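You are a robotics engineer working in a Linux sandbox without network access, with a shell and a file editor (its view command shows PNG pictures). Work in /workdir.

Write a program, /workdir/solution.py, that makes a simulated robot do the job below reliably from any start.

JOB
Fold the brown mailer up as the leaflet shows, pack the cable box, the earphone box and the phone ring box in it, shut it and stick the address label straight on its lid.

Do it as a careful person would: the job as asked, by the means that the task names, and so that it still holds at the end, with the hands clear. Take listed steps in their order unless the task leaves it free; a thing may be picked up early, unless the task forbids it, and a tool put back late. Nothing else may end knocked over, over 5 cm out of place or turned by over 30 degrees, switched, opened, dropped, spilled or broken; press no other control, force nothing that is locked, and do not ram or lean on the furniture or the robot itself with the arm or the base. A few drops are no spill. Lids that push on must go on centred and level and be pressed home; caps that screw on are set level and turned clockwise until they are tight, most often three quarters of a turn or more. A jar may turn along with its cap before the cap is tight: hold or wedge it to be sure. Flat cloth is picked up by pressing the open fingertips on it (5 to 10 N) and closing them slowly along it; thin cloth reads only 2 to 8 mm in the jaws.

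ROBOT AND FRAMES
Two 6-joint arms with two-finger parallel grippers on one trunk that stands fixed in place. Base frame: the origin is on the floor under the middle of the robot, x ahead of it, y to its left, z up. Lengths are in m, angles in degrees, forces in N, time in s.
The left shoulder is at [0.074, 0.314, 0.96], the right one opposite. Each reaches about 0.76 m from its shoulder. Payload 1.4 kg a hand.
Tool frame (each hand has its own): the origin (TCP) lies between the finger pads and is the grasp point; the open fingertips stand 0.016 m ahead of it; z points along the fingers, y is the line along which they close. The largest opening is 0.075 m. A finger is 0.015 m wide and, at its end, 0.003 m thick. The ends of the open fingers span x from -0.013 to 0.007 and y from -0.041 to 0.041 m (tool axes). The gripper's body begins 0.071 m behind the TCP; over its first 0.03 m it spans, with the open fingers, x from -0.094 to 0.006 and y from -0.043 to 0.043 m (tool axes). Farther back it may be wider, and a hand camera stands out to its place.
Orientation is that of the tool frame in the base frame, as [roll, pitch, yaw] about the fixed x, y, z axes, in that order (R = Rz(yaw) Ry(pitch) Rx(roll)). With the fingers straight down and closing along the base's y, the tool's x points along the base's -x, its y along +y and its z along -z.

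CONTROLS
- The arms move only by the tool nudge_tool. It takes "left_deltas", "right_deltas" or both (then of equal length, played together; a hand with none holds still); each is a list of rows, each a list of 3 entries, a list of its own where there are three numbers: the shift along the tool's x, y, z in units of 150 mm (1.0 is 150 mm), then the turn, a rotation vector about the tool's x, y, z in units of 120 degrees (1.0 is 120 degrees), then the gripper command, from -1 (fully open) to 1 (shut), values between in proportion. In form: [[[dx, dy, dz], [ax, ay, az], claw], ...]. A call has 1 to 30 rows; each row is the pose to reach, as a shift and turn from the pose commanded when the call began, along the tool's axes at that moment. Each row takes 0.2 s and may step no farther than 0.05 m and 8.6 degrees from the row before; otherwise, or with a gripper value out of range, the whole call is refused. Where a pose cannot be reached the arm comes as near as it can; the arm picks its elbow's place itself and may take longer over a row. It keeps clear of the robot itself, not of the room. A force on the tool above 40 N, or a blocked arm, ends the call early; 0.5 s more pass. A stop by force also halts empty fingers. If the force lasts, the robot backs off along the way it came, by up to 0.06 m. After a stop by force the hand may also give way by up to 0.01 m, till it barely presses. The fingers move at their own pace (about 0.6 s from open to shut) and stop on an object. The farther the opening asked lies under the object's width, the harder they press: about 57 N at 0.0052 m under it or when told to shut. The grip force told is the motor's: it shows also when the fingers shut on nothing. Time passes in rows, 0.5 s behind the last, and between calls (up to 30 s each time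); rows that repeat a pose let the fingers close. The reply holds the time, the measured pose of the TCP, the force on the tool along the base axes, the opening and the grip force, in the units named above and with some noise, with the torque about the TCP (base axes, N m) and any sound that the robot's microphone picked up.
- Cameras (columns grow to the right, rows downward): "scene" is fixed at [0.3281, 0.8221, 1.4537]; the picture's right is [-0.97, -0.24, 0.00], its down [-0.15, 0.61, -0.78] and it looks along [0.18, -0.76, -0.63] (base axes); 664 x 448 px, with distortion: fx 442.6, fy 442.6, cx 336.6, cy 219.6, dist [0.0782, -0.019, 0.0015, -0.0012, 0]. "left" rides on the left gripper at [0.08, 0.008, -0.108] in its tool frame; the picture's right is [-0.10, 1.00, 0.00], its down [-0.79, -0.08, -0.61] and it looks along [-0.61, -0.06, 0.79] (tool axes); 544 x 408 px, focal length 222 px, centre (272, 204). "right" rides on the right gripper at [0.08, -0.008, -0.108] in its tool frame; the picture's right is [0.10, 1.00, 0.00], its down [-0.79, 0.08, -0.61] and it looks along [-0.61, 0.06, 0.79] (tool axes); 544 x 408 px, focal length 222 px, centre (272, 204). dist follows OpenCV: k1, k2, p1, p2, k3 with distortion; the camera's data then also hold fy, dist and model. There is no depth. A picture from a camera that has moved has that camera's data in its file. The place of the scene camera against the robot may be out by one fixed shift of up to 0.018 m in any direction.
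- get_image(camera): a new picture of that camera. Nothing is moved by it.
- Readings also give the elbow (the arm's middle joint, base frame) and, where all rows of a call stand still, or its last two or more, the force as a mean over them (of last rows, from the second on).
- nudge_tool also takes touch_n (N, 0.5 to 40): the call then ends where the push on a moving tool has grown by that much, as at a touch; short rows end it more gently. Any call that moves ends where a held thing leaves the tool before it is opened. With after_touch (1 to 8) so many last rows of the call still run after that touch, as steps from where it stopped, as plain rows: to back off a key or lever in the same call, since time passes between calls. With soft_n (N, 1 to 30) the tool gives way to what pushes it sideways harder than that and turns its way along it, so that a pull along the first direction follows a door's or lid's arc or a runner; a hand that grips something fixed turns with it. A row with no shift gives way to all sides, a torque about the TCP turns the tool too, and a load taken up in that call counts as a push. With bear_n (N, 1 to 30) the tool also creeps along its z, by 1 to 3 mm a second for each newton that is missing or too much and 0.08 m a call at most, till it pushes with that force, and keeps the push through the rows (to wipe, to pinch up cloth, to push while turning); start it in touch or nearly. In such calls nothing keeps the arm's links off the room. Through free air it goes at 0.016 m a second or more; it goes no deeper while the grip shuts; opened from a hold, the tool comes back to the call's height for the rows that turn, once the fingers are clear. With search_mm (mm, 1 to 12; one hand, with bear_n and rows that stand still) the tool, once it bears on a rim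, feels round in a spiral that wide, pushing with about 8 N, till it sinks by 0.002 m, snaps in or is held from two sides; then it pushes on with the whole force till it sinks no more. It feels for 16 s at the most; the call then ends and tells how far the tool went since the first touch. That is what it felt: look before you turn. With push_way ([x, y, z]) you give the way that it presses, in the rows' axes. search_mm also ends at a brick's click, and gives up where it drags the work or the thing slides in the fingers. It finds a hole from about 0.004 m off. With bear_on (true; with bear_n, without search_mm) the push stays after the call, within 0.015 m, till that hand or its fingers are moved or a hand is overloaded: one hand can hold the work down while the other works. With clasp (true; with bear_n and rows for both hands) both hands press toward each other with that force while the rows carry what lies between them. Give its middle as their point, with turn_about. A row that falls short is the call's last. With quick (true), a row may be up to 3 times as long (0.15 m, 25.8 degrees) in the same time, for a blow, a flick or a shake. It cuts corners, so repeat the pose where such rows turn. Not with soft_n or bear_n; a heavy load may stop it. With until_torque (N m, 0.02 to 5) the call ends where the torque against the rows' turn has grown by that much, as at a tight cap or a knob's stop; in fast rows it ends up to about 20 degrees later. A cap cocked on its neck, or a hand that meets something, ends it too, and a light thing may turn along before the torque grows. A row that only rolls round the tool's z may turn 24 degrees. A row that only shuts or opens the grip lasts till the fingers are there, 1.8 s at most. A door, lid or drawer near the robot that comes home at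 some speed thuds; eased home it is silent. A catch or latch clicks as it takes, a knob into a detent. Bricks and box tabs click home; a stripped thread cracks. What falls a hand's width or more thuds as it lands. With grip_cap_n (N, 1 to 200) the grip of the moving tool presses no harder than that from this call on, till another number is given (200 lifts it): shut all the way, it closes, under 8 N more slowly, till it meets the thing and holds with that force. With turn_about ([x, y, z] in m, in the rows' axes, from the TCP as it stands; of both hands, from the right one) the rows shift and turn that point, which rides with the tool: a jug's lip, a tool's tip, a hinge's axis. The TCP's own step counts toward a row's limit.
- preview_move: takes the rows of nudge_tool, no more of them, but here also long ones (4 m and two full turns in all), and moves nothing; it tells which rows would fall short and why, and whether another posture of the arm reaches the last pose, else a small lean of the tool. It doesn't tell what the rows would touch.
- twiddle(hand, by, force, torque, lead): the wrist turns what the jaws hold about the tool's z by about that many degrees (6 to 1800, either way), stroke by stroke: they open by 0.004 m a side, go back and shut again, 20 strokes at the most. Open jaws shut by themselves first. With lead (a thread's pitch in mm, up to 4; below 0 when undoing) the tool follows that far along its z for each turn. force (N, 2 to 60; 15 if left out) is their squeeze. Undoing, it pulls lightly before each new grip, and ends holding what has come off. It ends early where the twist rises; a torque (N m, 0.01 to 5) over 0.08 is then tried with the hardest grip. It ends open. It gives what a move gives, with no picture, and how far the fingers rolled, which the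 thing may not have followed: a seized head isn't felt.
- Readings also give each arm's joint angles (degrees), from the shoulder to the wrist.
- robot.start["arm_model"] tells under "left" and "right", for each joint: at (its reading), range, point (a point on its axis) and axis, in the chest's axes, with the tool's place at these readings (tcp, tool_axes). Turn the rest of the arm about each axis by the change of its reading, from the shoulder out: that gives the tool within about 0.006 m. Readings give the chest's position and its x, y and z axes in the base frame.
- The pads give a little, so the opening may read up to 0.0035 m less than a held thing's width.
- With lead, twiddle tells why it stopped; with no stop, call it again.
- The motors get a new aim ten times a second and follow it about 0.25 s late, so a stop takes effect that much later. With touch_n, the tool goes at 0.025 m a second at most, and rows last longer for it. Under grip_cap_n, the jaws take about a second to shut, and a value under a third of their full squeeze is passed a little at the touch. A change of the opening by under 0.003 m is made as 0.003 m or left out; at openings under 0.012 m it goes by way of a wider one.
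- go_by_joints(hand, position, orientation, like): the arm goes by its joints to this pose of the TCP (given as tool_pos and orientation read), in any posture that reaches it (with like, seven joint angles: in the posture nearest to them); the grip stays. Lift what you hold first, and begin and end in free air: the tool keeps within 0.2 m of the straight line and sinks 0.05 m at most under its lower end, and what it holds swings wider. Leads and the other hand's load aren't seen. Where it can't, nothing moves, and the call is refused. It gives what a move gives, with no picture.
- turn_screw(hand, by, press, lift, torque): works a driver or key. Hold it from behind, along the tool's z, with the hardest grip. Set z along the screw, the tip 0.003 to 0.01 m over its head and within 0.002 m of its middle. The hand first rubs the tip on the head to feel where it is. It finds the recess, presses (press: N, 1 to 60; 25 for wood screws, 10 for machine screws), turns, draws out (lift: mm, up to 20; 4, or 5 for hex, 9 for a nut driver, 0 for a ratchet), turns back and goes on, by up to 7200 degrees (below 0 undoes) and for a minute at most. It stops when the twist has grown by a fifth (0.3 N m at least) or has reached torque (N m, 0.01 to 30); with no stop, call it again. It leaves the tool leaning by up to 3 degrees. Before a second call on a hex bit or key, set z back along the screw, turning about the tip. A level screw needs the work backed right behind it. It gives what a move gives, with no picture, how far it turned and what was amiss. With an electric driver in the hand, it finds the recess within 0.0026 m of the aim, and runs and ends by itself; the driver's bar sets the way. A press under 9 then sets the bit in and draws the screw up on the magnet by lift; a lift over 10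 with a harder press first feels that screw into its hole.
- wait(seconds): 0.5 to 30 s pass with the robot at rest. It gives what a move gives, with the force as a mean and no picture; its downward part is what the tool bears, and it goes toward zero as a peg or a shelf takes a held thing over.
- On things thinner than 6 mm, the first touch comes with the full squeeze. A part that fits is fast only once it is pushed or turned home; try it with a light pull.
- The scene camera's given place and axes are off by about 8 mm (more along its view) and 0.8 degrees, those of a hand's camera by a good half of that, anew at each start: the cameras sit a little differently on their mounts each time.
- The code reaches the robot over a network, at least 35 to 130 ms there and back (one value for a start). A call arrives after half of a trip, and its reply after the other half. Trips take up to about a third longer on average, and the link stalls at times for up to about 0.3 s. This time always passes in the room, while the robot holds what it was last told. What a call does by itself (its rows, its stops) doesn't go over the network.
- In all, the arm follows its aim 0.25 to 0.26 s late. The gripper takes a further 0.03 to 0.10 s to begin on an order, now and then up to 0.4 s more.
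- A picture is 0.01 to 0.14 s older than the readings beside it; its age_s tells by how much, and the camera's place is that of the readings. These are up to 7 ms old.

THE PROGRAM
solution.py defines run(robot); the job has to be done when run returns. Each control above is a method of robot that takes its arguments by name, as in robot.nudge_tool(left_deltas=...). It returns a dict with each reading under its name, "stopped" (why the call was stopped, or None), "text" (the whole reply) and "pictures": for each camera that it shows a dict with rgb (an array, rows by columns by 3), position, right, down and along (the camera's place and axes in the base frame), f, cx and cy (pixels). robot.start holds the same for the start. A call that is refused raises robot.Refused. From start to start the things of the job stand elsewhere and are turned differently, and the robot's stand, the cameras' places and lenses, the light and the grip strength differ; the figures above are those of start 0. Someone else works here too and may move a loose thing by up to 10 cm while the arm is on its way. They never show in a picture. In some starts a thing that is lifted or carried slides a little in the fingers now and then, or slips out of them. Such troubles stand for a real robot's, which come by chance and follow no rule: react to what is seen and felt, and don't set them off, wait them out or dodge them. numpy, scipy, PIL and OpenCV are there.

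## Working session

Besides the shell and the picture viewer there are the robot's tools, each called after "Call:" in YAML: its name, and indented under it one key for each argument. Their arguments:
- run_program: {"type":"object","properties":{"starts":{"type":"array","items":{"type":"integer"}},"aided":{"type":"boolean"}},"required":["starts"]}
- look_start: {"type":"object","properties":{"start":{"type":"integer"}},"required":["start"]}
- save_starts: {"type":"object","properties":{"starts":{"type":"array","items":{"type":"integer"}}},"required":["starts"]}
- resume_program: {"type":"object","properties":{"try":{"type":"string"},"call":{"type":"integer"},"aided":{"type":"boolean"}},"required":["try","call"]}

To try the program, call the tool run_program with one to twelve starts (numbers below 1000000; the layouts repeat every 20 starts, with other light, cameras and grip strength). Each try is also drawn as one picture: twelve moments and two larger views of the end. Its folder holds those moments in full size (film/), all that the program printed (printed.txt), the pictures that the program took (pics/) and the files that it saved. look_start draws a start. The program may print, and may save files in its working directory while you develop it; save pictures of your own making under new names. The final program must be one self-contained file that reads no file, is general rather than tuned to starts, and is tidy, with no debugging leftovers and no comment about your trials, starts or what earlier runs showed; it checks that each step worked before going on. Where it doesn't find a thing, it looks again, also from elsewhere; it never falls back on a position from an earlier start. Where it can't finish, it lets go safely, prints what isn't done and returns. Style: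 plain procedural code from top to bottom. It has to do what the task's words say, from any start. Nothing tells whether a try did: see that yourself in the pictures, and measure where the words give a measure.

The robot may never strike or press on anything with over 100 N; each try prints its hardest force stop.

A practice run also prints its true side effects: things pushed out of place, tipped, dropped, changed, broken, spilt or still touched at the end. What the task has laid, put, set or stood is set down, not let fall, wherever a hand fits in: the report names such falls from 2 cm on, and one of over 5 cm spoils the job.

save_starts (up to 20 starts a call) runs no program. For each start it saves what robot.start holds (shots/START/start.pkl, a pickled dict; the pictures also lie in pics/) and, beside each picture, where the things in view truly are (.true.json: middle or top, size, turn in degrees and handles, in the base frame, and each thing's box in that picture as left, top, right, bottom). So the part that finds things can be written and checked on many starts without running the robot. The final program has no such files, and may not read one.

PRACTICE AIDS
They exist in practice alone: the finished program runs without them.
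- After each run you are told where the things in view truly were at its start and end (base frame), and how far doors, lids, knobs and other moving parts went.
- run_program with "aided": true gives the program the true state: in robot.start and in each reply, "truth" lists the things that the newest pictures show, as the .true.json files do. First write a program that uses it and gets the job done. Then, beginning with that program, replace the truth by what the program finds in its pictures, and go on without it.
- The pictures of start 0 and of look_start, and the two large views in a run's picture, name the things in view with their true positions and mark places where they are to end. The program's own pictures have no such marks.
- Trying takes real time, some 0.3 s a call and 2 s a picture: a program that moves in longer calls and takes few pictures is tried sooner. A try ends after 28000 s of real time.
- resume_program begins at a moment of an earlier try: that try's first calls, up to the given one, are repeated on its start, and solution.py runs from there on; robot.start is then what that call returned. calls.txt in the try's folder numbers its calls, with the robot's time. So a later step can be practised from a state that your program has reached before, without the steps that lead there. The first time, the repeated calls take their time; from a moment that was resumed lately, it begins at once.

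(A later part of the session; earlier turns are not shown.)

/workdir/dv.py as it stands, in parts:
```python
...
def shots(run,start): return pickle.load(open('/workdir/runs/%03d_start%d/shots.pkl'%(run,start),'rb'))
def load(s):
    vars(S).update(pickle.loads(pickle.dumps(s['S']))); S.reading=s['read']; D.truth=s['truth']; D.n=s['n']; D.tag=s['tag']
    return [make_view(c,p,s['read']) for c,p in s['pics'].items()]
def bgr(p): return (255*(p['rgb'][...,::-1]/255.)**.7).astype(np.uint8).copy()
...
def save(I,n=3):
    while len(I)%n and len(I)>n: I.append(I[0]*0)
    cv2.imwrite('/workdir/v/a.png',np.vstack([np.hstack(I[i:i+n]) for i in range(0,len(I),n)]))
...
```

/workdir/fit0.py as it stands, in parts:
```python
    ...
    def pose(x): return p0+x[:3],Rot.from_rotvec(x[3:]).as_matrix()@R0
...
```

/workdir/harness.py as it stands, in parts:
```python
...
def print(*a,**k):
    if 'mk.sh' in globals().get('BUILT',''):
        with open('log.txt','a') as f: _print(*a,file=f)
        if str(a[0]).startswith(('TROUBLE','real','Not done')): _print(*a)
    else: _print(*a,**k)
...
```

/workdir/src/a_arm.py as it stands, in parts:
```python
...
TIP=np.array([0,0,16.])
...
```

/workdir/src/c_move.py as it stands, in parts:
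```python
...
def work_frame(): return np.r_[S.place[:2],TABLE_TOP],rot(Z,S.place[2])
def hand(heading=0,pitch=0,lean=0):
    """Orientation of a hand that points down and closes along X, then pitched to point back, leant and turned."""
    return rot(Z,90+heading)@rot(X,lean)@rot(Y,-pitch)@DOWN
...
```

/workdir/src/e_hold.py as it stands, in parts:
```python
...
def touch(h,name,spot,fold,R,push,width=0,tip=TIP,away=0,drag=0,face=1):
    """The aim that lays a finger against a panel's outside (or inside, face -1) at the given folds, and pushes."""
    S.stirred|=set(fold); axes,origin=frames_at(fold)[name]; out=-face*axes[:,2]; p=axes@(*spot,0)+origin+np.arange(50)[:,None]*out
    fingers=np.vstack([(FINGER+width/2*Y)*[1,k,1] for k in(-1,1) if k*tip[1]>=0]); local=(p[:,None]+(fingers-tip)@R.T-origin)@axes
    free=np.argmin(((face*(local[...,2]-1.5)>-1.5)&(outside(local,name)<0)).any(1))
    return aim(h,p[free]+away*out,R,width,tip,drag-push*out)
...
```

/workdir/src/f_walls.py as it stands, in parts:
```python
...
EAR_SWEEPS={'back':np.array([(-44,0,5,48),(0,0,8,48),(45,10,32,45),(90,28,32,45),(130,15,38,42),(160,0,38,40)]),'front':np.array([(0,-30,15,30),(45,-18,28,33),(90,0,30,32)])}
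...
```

```bash
cd /workdir; cat runs/088_start0/log.txt | cut -c1-170; cat runs/088_start3/log.txt | cut -c1-150
```

```text
== 0 calibrate call 1 t 1
  1 mailer 305/2 [ 444   10 -123    0] e [3 1 0] tilt 0 
  2 calibrate 217/7 [ 441    9 -123] e [-1  0  0] 
  3 calibrate 250/9 [ 441    9 -123] e [-2  0  0] 
  4 calibrate 199/3 [ 441    9 -123] e [-2 -1  0] 
== 1 survey call 28 t 17
  5 label 33/0 [ 510 -318  -90   74] e [-1 -3  0] tilt 0 
  6 tray 143/7 [512 384  56  -1] 
  7 leaflet 129/10 [743  14 -98] 
  8 survey 230/2 [ 441    9 -123] e [-2  0  0] 
== 2 square_up call 46 t 23
  9 drag<square_up 192/1 [ 441    9 -123] e [-3  0  0] 
  10 drag<square_up 207/3 [347  11 -95] e [-4 -1  0] 
  11 drag<square_up 194/5 [347  11 -95] e [-4 -1  0] 
  12 drag<square_up 199/4 [342   6 -93] e [-5 -2  1] 
== 3 lift_flap call 81 t 66
  13 lift_flap 158/0 [342   6 -93] e [-5 -2  1] 
   peek 14 lift_flap [342   6 -93] z752 tilt 0 back=27 lid=12
  15 lift_flap 162/7 [342   6 -93] e [-6  0  1] back=8(+0) lfe=0(+4) 
== 4 push_flap call 116 t 103
   peek 16 push_flap [347   7 -90] z751 tilt 0 back=80 lid=9 lfe=0
  17 push_flap 143/7 [347   7 -90] e [-6 -1  0] back=41(-0) 
== 5 fold_back call 138 t 134
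   peek 18 fold_back [346   7 -90] z752 tilt 0 back=135 lid=9
  19 fold_back 150/6 [346   7 -90] e [-4  0  1] back=78(-0) 
== 6 fold_front call 162 t 172
  20 rock<fold_front 204/4 [350   8 -90] e [-6  1  0] tilt=71(-1) front=0(+7) back=70(+1) rt=0(-6) 
  21 take_wall<fold_front 168/2 [350   8 -90] e [-5  0  0] tilt=71(-1) rt=0(-6) 
  22 fold_front 113/9 [397 -95 -99] e [-4 -1  0] front=95(+2) 
== 7 press_walls call 189 t 200
  23 press_walls 137/3 [397 -96 -99] e [-6  1  0] front=56(+0) rt=0(-6) 
   peek 24 press_back [396 -95 -99] z751 tilt 0 front=50 back=162 rbe=-78
  25 press_back<press_wal 105/5 [ 395  -95 -100] e [-7  0  1] front=47(+4) back=100(-1) lbe=-44(-2) rbe=-44(-0) 
   peek 26 press_front [408 -98 -96] z752 tilt 0 front=102
  27 press_walls 160/3 [408 -98 -96] e [-5  0  0] front=59(-0) 
== 8 fold_ears left call 235 t 286
  28 take_wall<steady 185/5 [408 -98 -96] e [-4  1  0] rt=0(-5) 
  29 fold_ear<fold_ears 128/2 [410 -95 -96] e [-5  1  1] front=80(-1) rt=0(-5) 
   peek 30 fold_ear [ 414 -101  -97] z752 tilt 1 back=77 lbe=172
  31 fold_ear<fold_ears 130/8 [ 414 -100  -97] e [-6  1  0] back=79(-1) lbe=103(+0) rt=0(-5) 
  32 fold_ear<fold_ears 111/8 [ 413 -100  -97] e [-6  1  0] rt=0(-6) 
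   peek 33 fold_ear [ 413 -101  -97] z752 tilt 0 lfe=153 rt=0
  34 fold_ear<fold_ears 167/6 [ 413 -101  -97] e [-6  1  0] lfe=91(-2) rt=0(-5) 
== 9 crease_side left call 283 t 343
   peek 35 crease_side [406 -75 -97] z807 tilt 39 rt=0 ri=0
  36 crease_side 130/7 [415 -97 -96] e [-8 -2  0] front=89(+2) lo=19(-1) rt=0(-5) 
== 10 roll_side left call 299 t 367
   heard click
  37 roll_side 113/3 [414 -99 -96] e [-6  1  0] back=88(-2) lbe=89(+12) lo=90(+1) lt=79(+8) li=100(-8) 
  38 roll_side 101/7 [412 -96 -96] e [-7  0  0] lbe=89(+12) li=100(-7) rt=0(-5) 
== 11 fold_ears right call 338 t 405
  39 take_wall<steady 89/5 [412 -96 -96] e [-6 -1  0] lbe=89(+11) li=100(-7) rt=0(-6) 
  40 carry<fold_ears 112/1 [385 107 -91] e [-6  2  1] front=89(+4) lbe=89(+11) li=100(-7) 
  41 fold_ear<fold_ears 124/2 [385 107 -91] e [-6  2  1] front=89(+4) lbe=89(+12) li=100(-6) rt=0(-5) ri=0(+5) 
   peek 42 fold_ear [395 109 -90] z752 tilt 0 front=88 lid=-3 lbe=89 li=100 rbe=172 rw=-6
  43 fold_ear<fold_ears 113/1 [393 109 -90] e [-6  2  1] lbe=89(+12) li=100(-6) rbe=103(+1) rt=0(-5) ri=0(+5) 
  44 fold_ear<fold_ears 132/2 [393 109 -90] e [-6  2  1] li=100(-6) rt=0(-5) ri=0(+5) 
   peek 45 fold_ear [392 110 -90] z752 tilt 0 li=100 rfe=118 rt=0 ri=0
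  46 fold_ear<fold_ears 144/3 [392 110 -90] e [-6  2  1] li=100(-5) rfe=68(+27) rt=0(-5) ri=0(+5) 
== 12 crease_side right call 397 t 472
   peek 47 crease_side [388  79 -89] z808 tilt 37 li=100 rfe=81 ro=33
  48 crease_side 133/3 [394 108 -90] e [-6  2  0] lbe=90(+10) li=100(-5) rfe=75(+19) ro=13(+1) rt=1(-5) ri=1(+4) 
== 13 roll_side right call 413 t 496
  49 roll_side 80/3 [397 110 -90] e [-5  2  0] li=100(-5) rbe=90(+14) rfe=86(+7) ro=50(+1) rt=49(+10) ri=43(-10) 
roll_side, try 1: the right side wall did not lock.
   snag ['roll_side:753', 'require:362']
   peek 50 snag [397 110 -90] z753 tilt 1 li=100 rbe=90 rfe=86 rt=49 ri=43
   sync [0. 1. 1.] [-0. -1.  0.]
  51  113/0 [398 110 -90] e [-7  3  1] lt=79(-4) 
  52 take_wall<steady 84/0 [398 110 -90] e [-6  2  1] lt=79(-5) rbe=90(+13) rfe=86(+8) ri=43(-11) 
  53 roll_side 76/7 [398 110 -89] e [-5  2  0] lt=79(-5) rbe=90(+14) rfe=69(+24) ro=9(+84) rt=89(+3) ri=5(+87) 
  54 roll_side 91/6 [398 109 -90] e [-6  2  1] lt=79(-6) rbe=90(+13) rfe=64(+30) ro=7(+86) ri=5(+90) 
== 14 ready_box call 490 t 564
  55 carry<ready_box 82/21 [390  51 -91] e [-7  0  1] lt=79(-6) rbe=90(+13) rfe=64(+30) ro=7(+84) 
  56 ready_box 107/24 [390  51 -91] e [-7  2  1] front=90(+4) lt=79(-6) ro=8(+81) ri=5(+90) 
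== 15 pack cable box call 507 t 576
  57 cable box 41/0 [454 320 150   5] e [-9  2  1] tilt 0 
  58 cable box 32/6 [454 321 150   4] e [-9  3  1] tilt 0 
  59 pack 147/40 [390  51 -91] e [-7  2  1] lt=79(-5) rfe=64(+29) 
  60 held cable box 10/5 [-0.9  0.8 -2. ]
  61 pack 146/37 [391  51 -91] e [-7  2  0] lt=79(-5) rfe=64(+29) 
  62 cable box 22/40 [391  91   0   3] e [-5  0  1] tilt 0 BAD
== 16 pack earphone box call 547 t 600
  63 earphone box 48/0 [496 384 142   5] e [-11   1   1] tilt 0 
  64 earphone box 38/2 [496 384 142   5] e [-11   1   1] tilt 0 
  65 pack 136/30 [391  51 -91] e [-7  2  0] rbe=90(+9) rfe=64(+29) 
  66 held earphone box 15/0 [0.8 1.4 1.7]
  67 pack 147/29 [391  51 -91] e [-7  2  1] lid=-1(+5) rbe=90(+10) rfe=64(+28) 
  68 earphone box 36/13 [414  29 -91   4] e [-5  0  0] tilt 0 BAD
== 17 pack phone ring box call 587 t 628
  69 phone ring box 44/0 [540 450 153   4] e [-10   2   1] tilt 0 
  70 phone ring box 18/12 [536 447  63   4] e [-14  -1 -89] tilt 0 BAD
pack, try 1: the phone ring box was not seen from close by.
   snag ['pack:806', 'pick:782', 'require:362']
   peek 71 snag [391  51 -91] z751 tilt 0 ri=5
   sync [-1. -2.  1.] [0. 0. 0.]
  72  111/22 [391  51 -91] e [-6  1  0] ro=8(+85) ri=5(+91) 
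  73 phone ring box 0/13 [373  29 -91   3] e [-177 -419  -63] tilt 0 BAD
  74 phone ring box 44/0 [541 449 152   4] e [-9  1  0] tilt 0 
  75 phone ring box 18/13 [533 448  64   5] e [-17   0 -88] tilt 0 BAD
pack, try 2: the phone ring box was not seen from close by.
   snag ['pack:806', 'pick:782', 'require:362']
   peek 76 snag [391  51 -91] z751 tilt 0 ri=5
   sync [-2. -2.  1.] [ 0. -0. -0.]
  77  106/23 [391  51 -91] e [-6  1  0] ro=8(+82) ri=5(+91) 
  78 phone ring box 0/8 [374  29 -91   3] e [-176 -419  -63] tilt 0 BAD
  79 phone ring box 44/0 [541 449 152   4] e [-9  1  0] tilt 0 
  80 phone ring box 18/12 [536 447  63   4] e [-14  -1 -89] tilt 0 BAD
pack, try 3: the phone ring box was not seen from close by.
   snag ['pack:806', 'pick:782', 'require:362']
   peek 81 snag [391  51 -91] z751 tilt 0
TROUBLE 17 pack did not work ['attempt']
real 1560 s, began 09:08:00
== 0 calibrate call 1 t 1
  1 mailer 175/2 [ 437  -71 -104    0] e [7 1 0] tilt 0 
  2 calibrate 218/13 [ 430  -72 -104] e [ 4 -1  0] 
  3 calibrate 220/4 [ 430  -72 -104] e [ 4 -2  0] 
  4 calibrate 202/1 [ 430  -72 -104] e [ 5 -3  0] 
== 1 survey call 28 t 17
  5 label 95/3 [ 510 -434  -90   75] e [-2 -3 -1] tilt 0 
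  6 tray 128/8 [478 277 153   0] 
  7 leaflet 25/43 [ 574 -159 -104] BAD
  8 leaflet 69/28 [ 728 -117  -96] BAD
  9 leaflet 65/33 [ 726 -117  -97] BAD
  10 leaflet 46/20 [ 730 -115  -96] BAD
  11 leaflet 72/34 [ 729 -115  -96] BAD
survey, try 1: the leaflet was not found.
   snag ['survey:580', 'locate:502']
   peek 12 snag [ 430  -72 -104] z751 tilt 0
   sync [ 1.  1. -1.] [-1. -1. -1.]
  13  140/2 [ 430  -72 -104] e [ 5 -2  0] 
  14 label 96/4 [ 510 -435  -90   75] e [-2 -4 -1] tilt 0 
  15 tray 127/8 [478 276 153   0] 
  16 leaflet 26/43 [ 575 -159 -104] BAD
  17 leaflet 68/28 [ 729 -117  -96] BAD
  18 leaflet 64/33 [ 727 -118  -97] BAD
  19 leaflet 46/16 [ 729 -116  -96] BAD
  20 leaflet 74/33 [ 729 -116  -96] BAD
survey, try 2: the leaflet was not found.
   snag ['survey:580', 'locate:502']
   peek 21 snag [ 430  -72 -104] z751 tilt 0
   sync [ 1.  1. -0.] [-2.  1. -0.]
  22  148/1 [ 430  -72 -104] e [ 5 -2  0] 
  23 label 98/2 [ 511 -435  -90   75] e [-1 -4 -1] tilt 0 
  24 tray 129/7 [478 275 153   0] 
  25 leaflet 26/40 [ 575 -160 -104] BAD
  26 leaflet 70/28 [ 730 -117  -96] BAD
  27 leaflet 63/32 [ 728 -118  -97] BAD
  28 leaflet 49/15 [ 730 -117  -96] BAD
  29 leaflet 72/35 [ 730 -116  -96] BAD
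survey, try 3: the leaflet was not found.
   snag ['survey:580', 'locate:502']
   peek 30 snag [ 430  -72 -104] z751 tilt 0
TROUBLE 1 survey did not work ['attempt']
real 101 s, began 09:08:01
```

```bash
cd /workdir; for k in 10 14; do echo "#### $k"; sed -n '/== 3 /,$p' runs/088_start$k/log.txt | cut -c1-150; done
```

```text
#### 10
== 3 lift_flap call 81 t 68
  13 lift_flap 130/0 [334   0 -90] e [ 4 -1 -1] 
   peek 14 lift_flap [334   0 -90] z752 tilt 0 back=26 lid=12
  15 lift_flap 170/3 [334   0 -90] e [ 4 -1  0] back=8(+0) 
== 4 push_flap call 116 t 106
push_flap, try 1: a move is out of reach.
   snag ['push_flap:647', 'pin:538', 'go:441', 'move:431']
   peek 16 snag [334   0 -90] z751 tilt 0
   sync [-0. -2. -0.] [-0. -2.  3.]
  17  302/30 [334  -1 -90] e [ 5 -1  0] lt=0(-5) li=0(+5) rt=0(-7) ri=-0(+5) 
   peek 18 push_flap [335  -1 -90] z758 tilt 4 back=76 lid=9 lbe=-4 lt=0 li=0
  19 push_flap 163/10 [335  -1 -90] e [ 4 -2  0] back=39(-0) lt=0(-5) li=0(+5) 
== 5 fold_back call 155 t 163
   peek 20 fold_back [335  -1 -90] z752 tilt 0 back=136 lid=8 lt=-0 li=0
  21 fold_back 223/11 [335  -1 -90] e [ 5 -2  0] back=78(-0) rt=-0(-7) ri=-0(+7) 
== 6 fold_front call 179 t 201
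  22 rock<fold_front 208/4 [340  -1 -90] e [ 5 -2  0] tilt=71(+1) lt=-0(-5) li=0(+5) rt=-0(-9) ri=-0(+5) 
  23 take_wall<fold_front 228/6 [340  -1 -90] e [ 4 -2  0] tilt=71(+0) back=70(+0) li=0(+5) ri=-0(+5) 
  24 fold_front 143/4 [390 -72 -98] e [ 4 -1 -1] front=96(+1) ri=-0(+6) 
== 7 press_walls call 206 t 230
  25 press_walls 171/12 [390 -72 -98] e [ 4 -2  0] front=56(+0) lt=0(-5) li=0(+5) 
   peek 26 press_back [390 -72 -99] z751 tilt 0 front=49 back=162 lt=-0 li=0 rbe=-78
  27 press_back<press_wal 154/8 [388 -72 -99] e [ 3 -2  0] front=50(+1) back=99(+2) lbe=-45(-1) lt=-0(-4) li=0(+5) rbe=-44(-1) 
   peek 28 press_front [408 -75 -94] z752 tilt 0 front=87 lt=-0 li=0 ro=0
  29 press_walls 180/7 [408 -75 -94] e [ 2 -1  0] front=56(+0) li=0(+5) 
== 8 fold_ears left call 252 t 318
  30 take_wall<steady 212/4 [408 -75 -94] e [ 2 -1  0] lt=-0(-5) li=0(+4) rt=0(-5) ri=-0(+8) 
  31 fold_ear<fold_ears 165/2 [410 -72 -93] e [ 1 -1 -1] front=80(+1) li=0(+5) rt=0(-7) 
   peek 32 fold_ear [412 -75 -94] z752 tilt 1 back=77 lbe=172 lt=1
  33 fold_ear<fold_ears 149/2 [412 -75 -94] e [ 4 -1  0] back=80(-0) lbe=103(+0) lt=1(-5) li=0(+5) rt=0(-7) 
  34 fold_ear<fold_ears 173/0 [412 -75 -94] e [ 3 -1  0] lt=1(-6) li=0(+5) rt=0(-8) ri=-0(+6) 
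   peek 35 fold_ear [412 -76 -94] z751 tilt 0 lfe=159 lt=1 li=0 rt=0
  36 fold_ear<fold_ears 190/0 [412 -76 -94] e [ 4 -1  0] lfe=95(+2) lt=1(-5) li=0(+5) rt=0(-7) 
== 9 crease_side left call 300 t 376
   peek 37 crease_side [402 -50 -95] z808 tilt 39 rt=0 ri=-0
  38 crease_side 186/1 [413 -74 -93] e [ 4 -1 -1] front=90(+2) lo=19(-1) lt=1(-5) li=1(+5) rt=0(-8) 
== 10 roll_side left call 316 t 399
   heard click
  39 roll_side 88/1 [412 -74 -93] e [ 4 -2  0] back=88(-3) lbe=90(+13) lfe=89(+7) lo=90(+1) lt=80(+7) li=99(-7) rt=0(-8) 
  40 roll_side 119/3 [411 -73 -92] e [ 3 -2 -1] lbe=89(+13) lfe=89(+7) lt=88(-8) li=91(-8) rt=0(-8) 
== 11 fold_ears right call 355 t 437
  41 take_wall<steady 88/5 [411 -73 -93] e [ 3 -3  0] lbe=89(+13) lfe=89(+7) lt=88(-8) li=91(-7) rt=0(-9) 
  42 carry<fold_ears 120/1 [378  40 -90] e [ 4 -2  0] front=90(+4) lbe=89(+13) lt=88(-7) li=91(-7) 
  43 fold_ear<fold_ears 150/2 [378  40 -90] e [ 4 -2  0] front=90(+4) lbe=89(+13) lt=88(-6) li=91(-7) rt=0(-8) ri=-0(+7) 
   peek 44 fold_ear [388  43 -88] z753 tilt 1 front=88 lid=-3 lbe=89 lt=88 li=91 rbe=172 rw=-5
  45 fold_ear<fold_ears 132/3 [387  43 -89] e [ 3 -3  0] front=88(+5) lbe=89(+13) lt=88(-5) li=91(-7) rbe=103(+1) rt=0(-7) ri=-0(+7) 
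  46 fold_ear<fold_ears 143/0 [386  43 -89] e [ 4 -3  0] lt=88(-4) li=91(-7) rt=0(-7) ri=-0(+7) 
   peek 47 fold_ear [386  46 -89] z752 tilt 0 lt=88 li=91 rfe=115 rt=0 ri=-0
  48 fold_ear<fold_ears 154/1 [385  44 -89] e [ 3 -3  0] li=91(-7) rfe=66(+3) rt=0(-7) ri=-0(+7) 
fold_ears, try 1: the right front ear does not stay in.
   snag ['fold_ears:724', 'fold_ear:719', 'require:362']
   peek 49 snag [385  44 -89] z752 tilt 0 li=91 rt=0 ri=-0
   sync [1. 2. 0.] [ 0. -3. -1.]
  50  179/1 [384  44 -89] e [ 3 -2  0] li=91(-7) rt=0(-7) ri=-0(+7) 
  51 take_wall<steady 169/0 [384  44 -89] e [ 4 -2  0] lt=88(-4) li=91(-7) 
  52 carry<fold_ears 135/0 [382  43 -89] e [ 3 -2 -1] front=90(+4) li=91(-8) 
  53 fold_ear<fold_ears 167/0 [382  43 -89] e [ 3 -1 -1] lbe=89(+11) li=91(-7) rt=0(-7) ri=-0(+6) 
   peek 54 fold_ear [381  43 -90] z751 tilt 0 lbe=89 li=91 rfe=159 rt=0
  55 fold_ear<fold_ears 152/1 [381  43 -90] e [ 4 -2  0] lbe=89(+11) li=91(-8) rfe=95(+0) rt=0(-6) ri=-0(+6) 
== 12 crease_side right call 464 t 550
   peek 56 crease_side [370  19 -89] z808 tilt 39 li=91 ro=39
  57 crease_side 169/1 [379  43 -90] e [ 4 -3  0] lbe=89(+11) li=91(-7) ro=19(+0) rt=1(-6) ri=1(+6) 
== 13 roll_side right call 480 t 574
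   stop stopped in row 4 (right hand): the held thing left the tool; the comma
   heard click
  58 roll_side 77/2 [377  41 -90] e [ 3 -2 -1] li=91(-8) rbe=90(+12) rfe=90(+6) ro=90(+1) rt=80(+6) ri=99(-10) 
  59 roll_side 102/1 [375  39 -91] e [ 4 -2  0] li=91(-8) rfe=89(+6) rt=86(-0) ri=94(+1) 
== 14 ready_box call 521 t 613
  60 carry<ready_box 105/0 [381  36 -89] e [ 4 -3 -1] front=90(+5) li=91(-9) rfe=89(+5) 
  61 ready_box 128/0 [381  35 -89] e [ 3 -1  0] li=91(-10) 
== 15 pack cable box call 538 t 624
  62 cable box 60/0 [524 363  41   4] e [ 5 -1  0] tilt 0 
  63 cable box 28/0 [523 368  42   4] e [4 4 1] tilt 0 
  64 pack 150/0 [381  35 -89] e [ 3 -1  0] li=91(-9) 
  65 held cable box 14/2 [0.1 1.4 1.5]
  66 pack 146/0 [381  35 -89] e [ 3 -1  0] li=91(-9) 
  67 cable box 17/12 [393  70   1   3] e [ 3 -1  0] tilt 0 BAD
== 16 pack earphone box call 578 t 651
  68 earphone box 34/0 [573 302  32   4] e [ 5 -1 -1] tilt 0 
  69 earphone box 30/3 [571 301  35   4] e [ 3 -2  2] tilt 0 
  70 pack 144/1 [381  35 -89] e [ 3 -1  0] lt=88(+5) 
  71 held earphone box 15/0 [ 1.  -0.  -0.2]
  72 pack 151/3 [382  35 -89] e [ 3 -1  0] lid=-1(+4) lt=88(+6) 
  73 earphone box 31/5 [413   9 -92   3] e [ 3 -2 -1] tilt 0 
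== 17 pack phone ring box call 620 t 680
  74 phone ring box 23/0 [620 240  45   4] e [ 4 -2  1] tilt 0 
  75 phone ring box 10/12 [617 249 135   4] e [  1   7 -89] tilt 0 BAD
pack, try 1: the phone ring box was not seen from close by.
   snag ['pack:806', 'pick:782', 'require:362']
   peek 76 snag [382  35 -89] z751 tilt 0 lt=88 li=91
   sync [-4. -2.  2.] [ 1. -1. -3.]
  77  144/0 [382  35 -89] e [ 3 -1  0] lt=88(+6) li=91(-5) 
  78 phone ring box 0/24 [374  10 -89   3] e [-242 -232   47] tilt 0 BAD
  79 phone ring box 28/0 [621 241  45   4] e [ 5 -1  1] tilt 0 
  80 phone ring box 15/4 [633 236 134   3] e [17 -6 90] tilt 0 
  81 phone ring box 22/0 [620 243  44   4] e [4 1 0] tilt 0 
  82 phone ring box 10/12 [614 240 130   4] e [-2 -2 86] tilt 0 BAD
pack, try 2: the phone ring box was not seen from close by.
   snag ['pack:806', 'pick:782', 'require:362']
   peek 83 snag [382  35 -89] z751 tilt 0 lt=88 li=91
   sync [-3.  1. -4.] [-1. -0. -0.]
  84  148/0 [382  35 -89] e [ 3 -1  0] lt=88(+6) li=91(-5) 
  85 phone ring box 0/22 [374  10 -89   3] e [-242 -232   47] tilt 0 BAD
  86 phone ring box 28/0 [620 240  43   4] e [ 4 -2 -1] tilt 0 
  87 phone ring box 15/4 [633 236 134   3] e [17 -6 90] tilt 0 
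  88 phone ring box 22/0 [620 243  44   4] e [4 1 0] tilt 0 
  89 phone ring box 10/12 [615 240 130   4] e [-1 -2 86] tilt 0 BAD
pack, try 3: the phone ring box was not seen from close by.
   snag ['pack:806', 'pick:782', 'require:362']
   peek 90 snag [382  35 -89] z751 tilt 0 lt=88 li=91
TROUBLE 17 pack did not work ['attempt']
real 1593 s, began 09:07:59
#### 14
== 3 lift_flap call 85 t 52
  14 lift_flap 125/0 [276 -29 -89] e [-5  5  2] 
   peek 15 lift_flap [276 -29 -89] z752 tilt 0 back=27 lid=12
  16 lift_flap 160/1 [276 -29 -89] e [-5  5  2] back=8(+0) 
== 4 push_flap call 120 t 87
   peek 17 push_flap [278 -28 -87] z756 tilt 3 back=77 lid=8
  18 push_flap 128/2 [278 -28 -87] e [-5  6  2] back=40(+1) 
== 5 fold_back call 142 t 119
   peek 19 fold_back [278 -28 -87] z752 tilt 0 back=136 lid=9
  20 fold_back 216/7 [278 -28 -87] e [-5  7  2] back=78(-0) 
== 6 fold_front call 166 t 155
  21 rock<fold_front 260/2 [282 -28 -87] e [-5  7  2] tilt=71(-1) 
  22 take_wall<fold_front 217/6 [282 -28 -87] e [-6  7  2] tilt=71(-1) front=0(+5) back=71(-3) 
  23 fold_front 128/5 [ 383  -86 -101] e [-4  9  2] front=97(+1) 
== 7 press_walls call 193 t 181
  24 press_walls 137/10 [ 384  -86 -101] e [-4  9  2] front=56(+0) 
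   peek 25 press_back [ 383  -86 -101] z751 tilt 0 front=50 back=162 lbe=-78 rbe=-78
  26 press_back<press_wal 168/4 [ 380  -86 -102] e [-5 10  2] front=48(+3) back=100(-1) lbe=-44(+0) rbe=-44(-1) 
   peek 27 press_front [404 -88 -95] z752 tilt 0 front=82
  28 press_walls 190/7 [404 -88 -95] e [-5  9  2] front=56(+1) 
== 8 fold_ears left call 239 t 265
  29 take_wall<steady 222/5 [404 -88 -95] e [-5 11  2] 
  30 fold_ear<fold_ears 155/8 [406 -86 -95] e [-4 10  2] front=80(+3) 
   peek 31 fold_ear [410 -91 -96] z752 tilt 1 back=76 lbe=172
  32 fold_ear<fold_ears 138/12 [410 -91 -96] e [-5 12  2] back=79(-1) lbe=103(+0) rbe=-41(-4) 
  33 fold_ear<fold_ears 158/11 [410 -91 -96] e [-5 11  1] rbe=-41(-4) rt=0(-4) 
   peek 34 fold_ear [410 -92 -96] z751 tilt 0 lfe=147 rt=0
  35 fold_ear<fold_ears 175/9 [409 -92 -96] e [-4 11  2] lfe=87(+0) 
== 9 crease_side left call 287 t 321
   peek 36 crease_side [401 -66 -97] z807 tilt 39
  37 crease_side 167/13 [411 -89 -95] e [-4 11  1] front=88(+2) lo=19(+0) rbe=-40(-4) rt=0(-4) 
== 10 roll_side left call 303 t 343
  38 roll_side 85/9 [408 -87 -94] e [-4 11  2] back=85(-2) lbe=90(+12) lo=90(+1) lt=78(+8) li=101(-9) rt=0(-4) 
   heard click
  39 roll_side 112/5 [407 -85 -94] e [-5  9  2] lbe=89(+12) lt=83(-1) li=97(-18) 
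== 11 fold_ears right call 342 t 380
  40 take_wall<steady 95/8 [407 -86 -94] e [-5 10  2] lbe=89(+12) li=97(-18) 
  41 carry<fold_ears 133/1 [388  79 -92] e [-11   9   2] lbe=89(+12) li=97(-19) 
  42 fold_ear<fold_ears 148/0 [388  79 -92] e [-11   9   2] front=90(+5) lbe=89(+12) li=97(-19) 
   peek 43 fold_ear [397  81 -91] z752 tilt 0 front=88 lid=-3 lbe=89 li=97 rbe=172 rw=-6
  44 fold_ear<fold_ears 133/2 [396  81 -91] e [-11  10   2] lbe=89(+12) li=97(-19) rbe=103(-0) 
  45 fold_ear<fold_ears 137/1 [395  81 -91] e [-10  10   2] li=97(-18) 
   peek 46 fold_ear [395  83 -91] z752 tilt 0 li=97 rfe=114
  47 fold_ear<fold_ears 154/2 [395  83 -91] e [-11  10   2] li=97(-18) rfe=65(+1) 
fold_ears, try 1: the right front ear does not stay in.
   snag ['fold_ears:724', 'fold_ear:719', 'require:362']
   peek 48 snag [395  83 -91] z751 tilt 0 li=97
   sync [1. 0. 0.] [-0. -1.  0.]
  49  198/5 [395  83 -91] e [-10  10   1] front=88(+4) lt=82(+4) li=97(-16) 
  50 take_wall<steady 184/3 [395  83 -91] e [-10  10   1] lt=82(+4) li=97(-15) 
  51 carry<fold_ears 149/2 [388  81 -92] e [-10  10   2] lt=82(+5) li=97(-15) 
  52 fold_ear<fold_ears 162/4 [388  81 -92] e [-10  10   2] lbe=90(+9) lt=82(+4) li=97(-15) 
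   peek 53 fold_ear [388  81 -92] z752 tilt 0 lbe=90 lt=82 li=97 rfe=160
  54 fold_ear<fold_ears 156/3 [388  81 -92] e [-11  10   2] lbe=89(+10) lt=82(+5) li=97(-15) rfe=96(+2) 
== 12 crease_side right call 451 t 488
   peek 55 crease_side [374  56 -92] z809 tilt 39 lt=82 li=97 ro=37
  56 crease_side 168/4 [385  79 -92] e [-10  10   2] lbe=89(+10) lt=82(+5) li=97(-15) ro=19(-1) 
== 13 roll_side right call 467 t 511
   heard click
  57 roll_side 75/2 [382  79 -92] e [-9 10  2] back=91(-3) lt=82(+5) li=97(-15) rbe=90(+12) rfe=89(+8) ro=90(+1) rt=81(+6) ri=98(-9) 
  58 roll_side 111/3 [381  77 -92] e [-9 10  2] lt=82(+5) li=97(-15) rbe=89(+11) rfe=89(+5) 
== 14 ready_box call 506 t 546
  59 carry<ready_box 102/0 [404  24 -92] e [-8 10  3] lt=82(+5) li=97(-15) 
  60 ready_box 151/2 [404  24 -92] e [-8 11  3] lt=82(+11) li=97(-10) 
== 15 pack cable box call 523 t 558
  61 cable box 32/0 [456 337 109   4] e [-17  13   2] tilt 0 
  62 cable box 40/0 [455 336 109   4] e [-18  12   2] tilt 0 
  63 pack 157/0 [404  24 -92] e [-7 11  3] lt=82(+11) li=97(-10) 
  64 held cable box 10/6 [ 0.1  0.4 -1.1]
  65 pack 153/1 [404  24 -92] e [-7 11  3] lt=82(+12) li=97(-10) 
  66 cable box 14/14 [404  72   0   3] e [-4  9  2] tilt 0 BAD
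== 16 pack earphone box call 563 t 583
  67 earphone box 37/0 [379 315 102   5] e [-18  10   3] tilt 0 
  68 earphone box 11/12 [368 324  14   4] e [-29  19 -85] tilt 0 BAD
pack, try 1: the earphone box was not seen from close by.
   snag ['pack:806', 'pick:782', 'require:362']
   peek 69 snag [404  24 -92] z751 tilt 0 lt=82 li=97
   sync [1. 1. 0.] [ 1. -1. -1.]
  70  145/1 [404  24 -92] e [-8 11  3] lt=82(+13) li=97(-10) 
  71 earphone box 7/17 [424  24 -90   3] e [  27 -281   -9] tilt 0 BAD
  72 earphone box 34/0 [379 314 101   5] e [-18   9   2] tilt 0 
  73 earphone box 11/13 [381 311  17   4] e [-16   6 -82] tilt 0 BAD
pack, try 2: the earphone box was not seen from close by.
   snag ['pack:806', 'pick:782', 'require:362']
   peek 74 snag [404  24 -92] z751 tilt 0 front=89 lt=82 li=97
   sync [ 2. -0.  1.] [ 1.  0. -1.]
  75  147/2 [404  24 -92] e [-8 11  3] lt=82(+13) li=97(-11) 
  76 earphone box 7/16 [424  24 -89   3] e [  27 -281   -8] tilt 0 BAD
  77 earphone box 34/0 [379 314 101   5] e [-18   9   2] tilt 0 
  78 earphone box 11/13 [381 310  16   4] e [-16   5 -83] tilt 0 BAD
pack, try 3: the earphone box was not seen from close by.
   snag ['pack:806', 'pick:782', 'require:362']
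   peek 79 snag [404  24 -92] z751 tilt 0 front=89 lt=82 li=97
TROUBLE 16 pack did not work ['attempt']
real 1419 s, began 09:08:00
```

```bash
cd /workdir; cat dv.py g5.py; grep -n "preview" runs/088_start10/calls.txt | sed -n 1,2p | cut -c1-200; awk 'NR>=116 && NR<=123' runs/088_start10/calls.txt | cut -c1-260; grep -n "fold_ear" runs/088_start10/trace.txt | sed -n '7,24p'
```

```text
import sys,glob,pickle,json,time,os
for _f in sorted(glob.glob('/workdir/src/[a-z]_*.py'))+['/workdir/harness.py']: exec(compile(open(_f).read(),_f,'exec'))
def shots(run,start): return pickle.load(open('/workdir/runs/%03d_start%d/shots.pkl'%(run,start),'rb'))
def load(s):
    vars(S).update(pickle.loads(pickle.dumps(s['S']))); S.reading=s['read']; D.truth=s['truth']; D.n=s['n']; D.tag=s['tag']
    return [make_view(c,p,s['read']) for c,p in s['pics'].items()]
def bgr(p): return (255*(p['rgb'][...,::-1]/255.)**.7).astype(np.uint8).copy()
def overlay(views,scale=1,masks=None):
    clues,found,d=S.clues; i=0; out=[]
    for v,c in zip(views,clues):
        im=cv2.resize(bgr(v.picture) if masks is None else cv2.cvtColor(((masks(v)+1)*100).astype(np.uint8),8),None,fx=2,fy=2)
        for k in range(len(c.seen)):
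            p=(c.centre[k]+d[i]*c.normal[k]+.5)*2-.5; e=c.normal[k][::-1]*[1,-1]*4
            cv2.line(im,tuple(((p-e)*16).astype(int)),tuple(((p+e)*16).astype(int)),((0,255,0) if c.outline[k] else (255,255,0)) if found[i] else ((0,0,255) if c.outline[k] else (255,0,255)),1,cv2.LINE_AA,4); i+=1
        if v.camera=='scene' and len(c.seen): im=cv2.resize(cv2.getRectSubPix(im,(544,408),tuple(2*c.centre.mean(0))),None,fx=2,fy=2)
        out.append(cv2.resize(im,(int(544*scale),int(408*scale)),interpolation=cv2.INTER_AREA))
    return out
def save(I,n=3):
    while len(I)%n and len(I)>n: I.append(I[0]*0)
    cv2.imwrite('/workdir/v/a.png',np.vstack([np.hstack(I[i:i+n]) for i in range(0,len(I),n)]))
def replay(s):
    """repeat a saved look"""
    global pictures
    views=load(s); old=pictures; pictures=lambda *c:views
    try: look(s['args'].get('expected',{}),*s['args'].get('others',()))
    except Trouble as e: print(e)
    pictures=old
    return views
from dv import *
I=[]
for a in sys.argv[1:]:
    r,k,i=map(int,a.split(':')); s=shots(r,k)[i]
    for c,p in s['pics'].items():
        im=bgr(p)
        if c=='scene':
            v=[x for x in load(s) if x.camera=='scene'][0]; m=project(p,camera_pose(v),np.r_[S.place[:2],800]); im=cv2.resize(cv2.getRectSubPix(im,(300,225),tuple(m)),(544,408),interpolation=cv2.INTER_CUBIC)
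        I.append(cv2.resize(im,(480,360),interpolation=cv2.INTER_AREA))
save(I)
2:2 1.2 s preview_move
7:7 3.8 s preview_move
116 105.7 s wait
117 105.8 s preview_move
118 107.0 s nudge_tool
119 107.2 s preview_move
120 109.8 s nudge_tool
121 109.9 s preview_move
122 111.9 s nudge_tool
123 112.0 s preview_move
107:283 fold_ear:716 l [-201  -56   95] F[-1  0  0] w0.0 r [ 46 -58  36] F[-1  0  1] w2.5
108:288 fold_ear:717 l [-114  -94   21] F[-1 -1  0] w0.0 r [ 46 -57  36] F[-1  0  0] w2.5
109:290 fold_ear:717 l [-70 -32  26] F[-4  1  2] w0.0 r [ 46 -57  36] F[ 2 -1  4] w2.5
110:291 fold_ear:717 l [-68 -33  26] F[-5  2  2] w0.0 r [ 46 -58  36] F[ 2 -1  4] w2.5
111:294 fold_ear:718 l [-99 -29  25] F[ 1 -1  0] w0.0 r [ 46 -58  36] F[ 1 -1  2] w2.5
112:296 fold_ear:718 l [-142  -42   95] F[-1 -1  0] w0.0 r [ 46 -58  36] F[ 0 -1  2] w2.5
147:379 fold_ear:716 l [-46 -51  36] F[ 0 -1  1] w2.5 r [194  71  97] F[ 0 -2  0] w0.0
148:384 fold_ear:717 l [-45 -51  36] F[1 0 1] w2.5 r [ 82 103  25] F[-1 -3  0] w0.0
149:386 fold_ear:717 l [-46 -45  37] F[-1  1  0] w2.5 r [55 58 39] F[ 1 -3  2] w0.0
150:387 fold_ear:717 l [-46 -44  37] F[-1  1  0] w2.5 r [55 58 40] F[ 0 -2  1] w0.0
151:390 fold_ear:718 l [-46 -45  37] F[-1  0  0] w2.5 r [102  25  26] F[-1  0  0] w0.0
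152:392 fold_ear:718 l [-46 -45  36] F[0 0 1] w2.5 r [147  11  94] F[-1  1 -1] w0.0
153:397 fold_ear:716 l [-45 -52  37] F[ 1 -1  1] w2.5 r [200 -52  96] F[ 0  0 -1] w0.0
154:402 fold_ear:717 l [-45 -51  37] F[0 0 1] w2.5 r [116 -84  29] F[0 1 0] w0.0
155:404 fold_ear:717 l [-47 -51  36] F[-3  1  2] w2.5 r [ 74 -26  19] F[8 1 5] w0.0
156:405 fold_ear:717 l [-48 -52  36] F[-3  1  2] w2.5 r [ 73 -26  19] F[6 1 3] w0.0
157:408 fold_ear:718 l [-47 -52  36] F[-1 -1  0] w2.5 r [ 97 -24  22] F[0 0 0] w0.0
158:410 fold_ear:718 l [-47 -53  36] F[0 0 0] w2.5 r [141 -37  93] F[-1  2 -1] w0.0
```

```bash
cd /workdir; grep -n "fold_ear" runs/088_start10/trace.txt | sed -n '25,30p'; sed -n 124,128p runs/088_start10/calls.txt; sed -n '/push_flap/p;/pin:/p' runs/088_start10/trace.txt | sed -n 4,12p; cat > /tmp/t.py <<'EOF'
from dv import *
s=shots(88,10)[46]; load(s); h='right'; sgn=1; name='right front ear'; sweep=EAR_SWEEPS['front']
def R(a):
    heading,pitch,lean=[np.interp(a,sweep[:,0],column) for column in sweep.T[1:]]
    return hand(-heading,pitch,lean)
o,f=work_frame()
for a in range(0,170,15):
    g=touch(h,name,(116,-75),{name:a},R(a),0); print(a,(g.pose[0]+g.pose[1]@TIP-o)@f)
EOF
PYTHONPATH=. python3 /tmp/t.py; python3 g5.py 88:10:48 88:0:46 88:0:53
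```

```text
170:447 fold_ear:716 l [-44 -51  37] F[-1 -2  3] w2.5 r [184 -22  93] F[0 0 0] w0.0
171:452 fold_ear:717 l [-44 -51  37] F[ 1 -2  2] w2.5 r [111 -32  26] F[1 0 0] w0.0
172:454 fold_ear:717 l [-44 -51  37] F[-2 -2  5] w2.5 r [ 64 -22  24] F[3 2 3] w0.0
173:455 fold_ear:717 l [-44 -51  37] F[-2 -2  5] w2.5 r [ 64 -23  24] F[4 2 2] w0.0
174:458 fold_ear:718 l [-44 -51  37] F[-1 -1  3] w2.5 r [ 97 -22  24] F[-1  1 -2] w0.0
175:460 fold_ear:718 l [-44 -51  37] F[-2 -1  4] w2.5 r [141 -36  93] F[-1  1 -1] w0.0
124 112.1 s get_image
125 112.3 s preview_move
126 114.3 s nudge_tool
127 114.4 s preview_move
128 117.2 s nudge_tool
110 unpin:540 l [-95  18  78] F[0 1 0] w74.8 r [ 76 195 105] F[-1  0  0] w59.9
118 push_flap:646 l [-95  15  75] F[ 0  0 -1] w74.8 r [101 225  74] F[ 0 -2  0] w0.0
120 pin:537 l [-68  -2  13] F[-1 -1  1] w54.6 r [100 225  74] F[0 0 0] w0.0
122 pin:537 l [-68  -4   6] F[-3 -3  8] w54.6 r [100 225  74] F[ 0 -1  1] w0.0
135 push_flap:646 l [-334  -68  237] F[0 0 0] w68.6 r [102 224  74] F[0 1 0] w0.0
137 pin:537 l [-64   0  19] F[0 0 2] w54.6 r [102 224  74] F[0 0 0] w0.0
139 pin:537 l [-67  -3  10] F[-4 -4 12] w54.3 r [102 224  74] F[-1  0  0] w0.0
141 pin:538 l [-72  -6   6] F[-1 -1 23] w54.3 r [102 224  74] F[1 0 0] w0.0
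143 push_flap:648 l [-72  -6   6] F[ 1 -2 23] w54.3 r [ 58 229   8] F[ 4 -2  3] w0.0Traceback (most recent call last):
  File "/tmp/t.py", line 1, in <module>
    from dv import *
  File "/workdir/dv.py", line 2, in <module>
    for _f in sorted(glob.glob('/workdir/src/[a-z]_*.py'))+['/workdir/harness.py']: exec(compile(open(_f).read(),_f,'exec'))
                                                                                    ~~~~^^^^^^^^^^^^^^^^^^^^^^^^^^^^^^^^^^^^
  File "/workdir/src/a_arm.py", line 9, in <module>
    import cv2
ModuleNotFoundError: No module named 'cv2'
```

View /workdir/v/a.png

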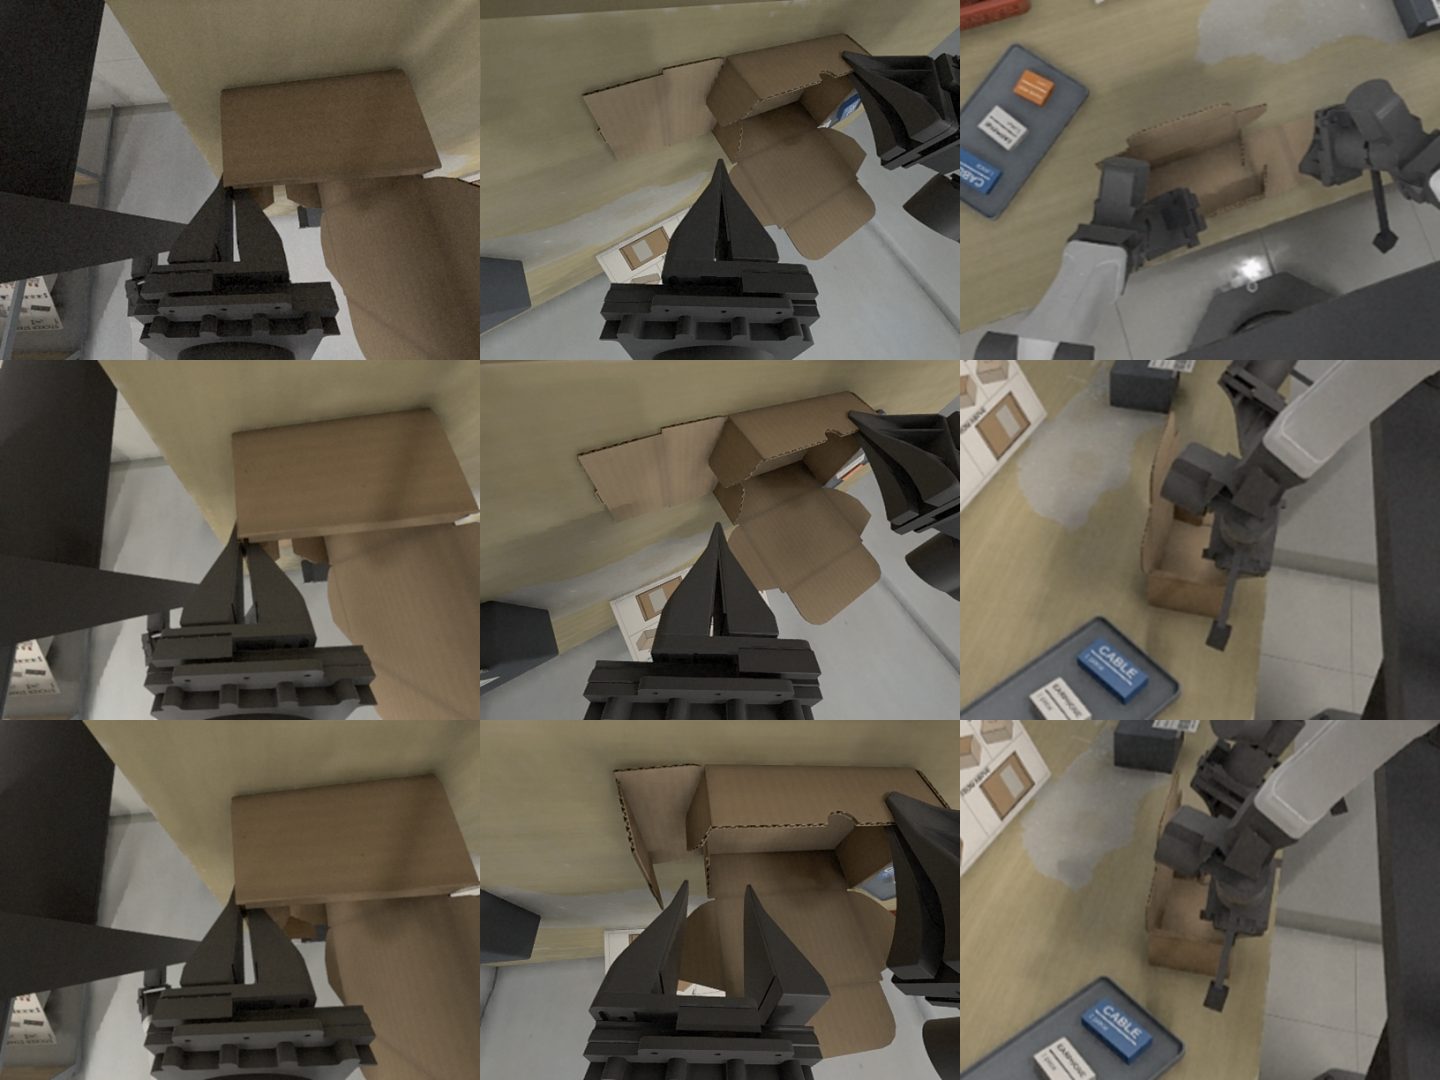

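```bash
cd /workdir; grep "roll_side\|lift_side" runs/088_start0/trace.txt | cut -d' ' -f1- | sed 's/l \[.*w2.[0-9] r/r/; s/ r \[.*w2.[0-9]$//' | sed -n '15,38p'; echo; grep "roll_side\|lift_side" runs/088_start10/trace.txt | sed 's/l \[.*w2.[0-9] r/r/' | sed -n '15,25p'; cat > t.py <<'EOF'
from dv import *
I=[]
for k,i in((0,70),(10,75),(14,68)):
    s=shots(88,k)[i]; I.append(cv2.resize(bgr(s['pics']['left']),(480,360)))
s=shots(88,3)
for i,c in((7,'right'),(8,'right'),(8,'scene')): I.append(cv2.resize(bgr(s[i]['pics'][c]),(480,360)))
save(I)
EOF
python3 t.py
```

```text
332 roll_side:755 l [-76 -12  57] F[-1 -2  9] w0.0
334 roll_side:756 l [-91 -12  86] F[0 0 0] w0.0
417 lift_side:737 r [188  -8   7] F[2 0 1] w0.0
419 lift_side:739 r [127  -6  92] F[ 2 -1  0] w66.0
421 roll_side:745 r [81 -7 59] F[0 0 2] w66.0
423 roll_side:747 r [72 -5 53] F[ 5 -6 17] w27.4
425 roll_side:748 r [79  0 41] F[ 2 -3  6] w14.2
427 roll_side:749 r [77  0 41] F[ 2 -2  7] w14.2
429 roll_side:751 r [73  4 53] F[1 0 2] w40.3
431 roll_side:751 r [ 79 -14  88] F[-1  1  0] w40.3
459 lift_side:737 r [97 -5 61] F[ 2 -2  3] w0.0
461 lift_side:739 r [ 95 -12  53] F[ 2 -1  2] w66.0
463 roll_side:745 r [ 96 -12  50] F[2 0 1] w66.0
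465 roll_side:747 r [101 -11  29] F[ 4 -4 12] w29.4
467 roll_side:748 r [102  -7  30] F[-5 -2  4] w23.8
469 roll_side:749 r [101  -7  30] F[-1 -3  4] w23.4
471 roll_side:751 r [107  -7  28] F[-1  0  1] w40.6
473 roll_side:751 r [ 81 -16  86] F[ 1  0 -1] w40.3
478 roll_side:754 r [75 -8 78] F[-1  1  1] w0.0
480 roll_side:755 r [ 83 -16  46] F[ 1 -1  2] w0.0
481 roll_side:755 r [ 82 -16  46] F[0 0 2] w0.0
483 roll_side:755 r [ 83 -16  43] F[-1  1  6] w0.0
484 roll_side:755 r [ 83 -16  44] F[-1  0  7] w0.0
486 roll_side:756 r [ 90 -12  86] F[-1  0  0] w0.0

349 roll_side:755 l [-75 -13  56] F[-1 -1  8] w0.0 r [ 46 -51  37] F[-1  1  1] w2.5
351 roll_side:756 l [-93  -9  87] F[-1 -1  0] w0.0 r [ 45 -51  37] F[0 0 1] w2.5
484 lift_side:737 r [183  -8  14] F[ 1  1 -1] w0.0
486 lift_side:739 r [128  -8  92] F[ 1 -1  0] w65.8
488 roll_side:745 r [82 -7 60] F[0 1 2] w65.8
490 roll_side:747 r [75 -9 15] F[ 1 -1  1] w27.4
492 roll_side:748 r [82 -7 16] F[-3  0 -1] w14.3
494 roll_side:748 r [87 -7 18] F[-3  0  0] w8.4
496 roll_side:749 r [87 -9 18] F[ 1 -1 -1] w8.4
498 roll_side:750 r [87 -9 18] F[-1  0  0] w9.0
500 roll_side:750 r [ 88 -18   5] F[-3  3  9] w9.5
```

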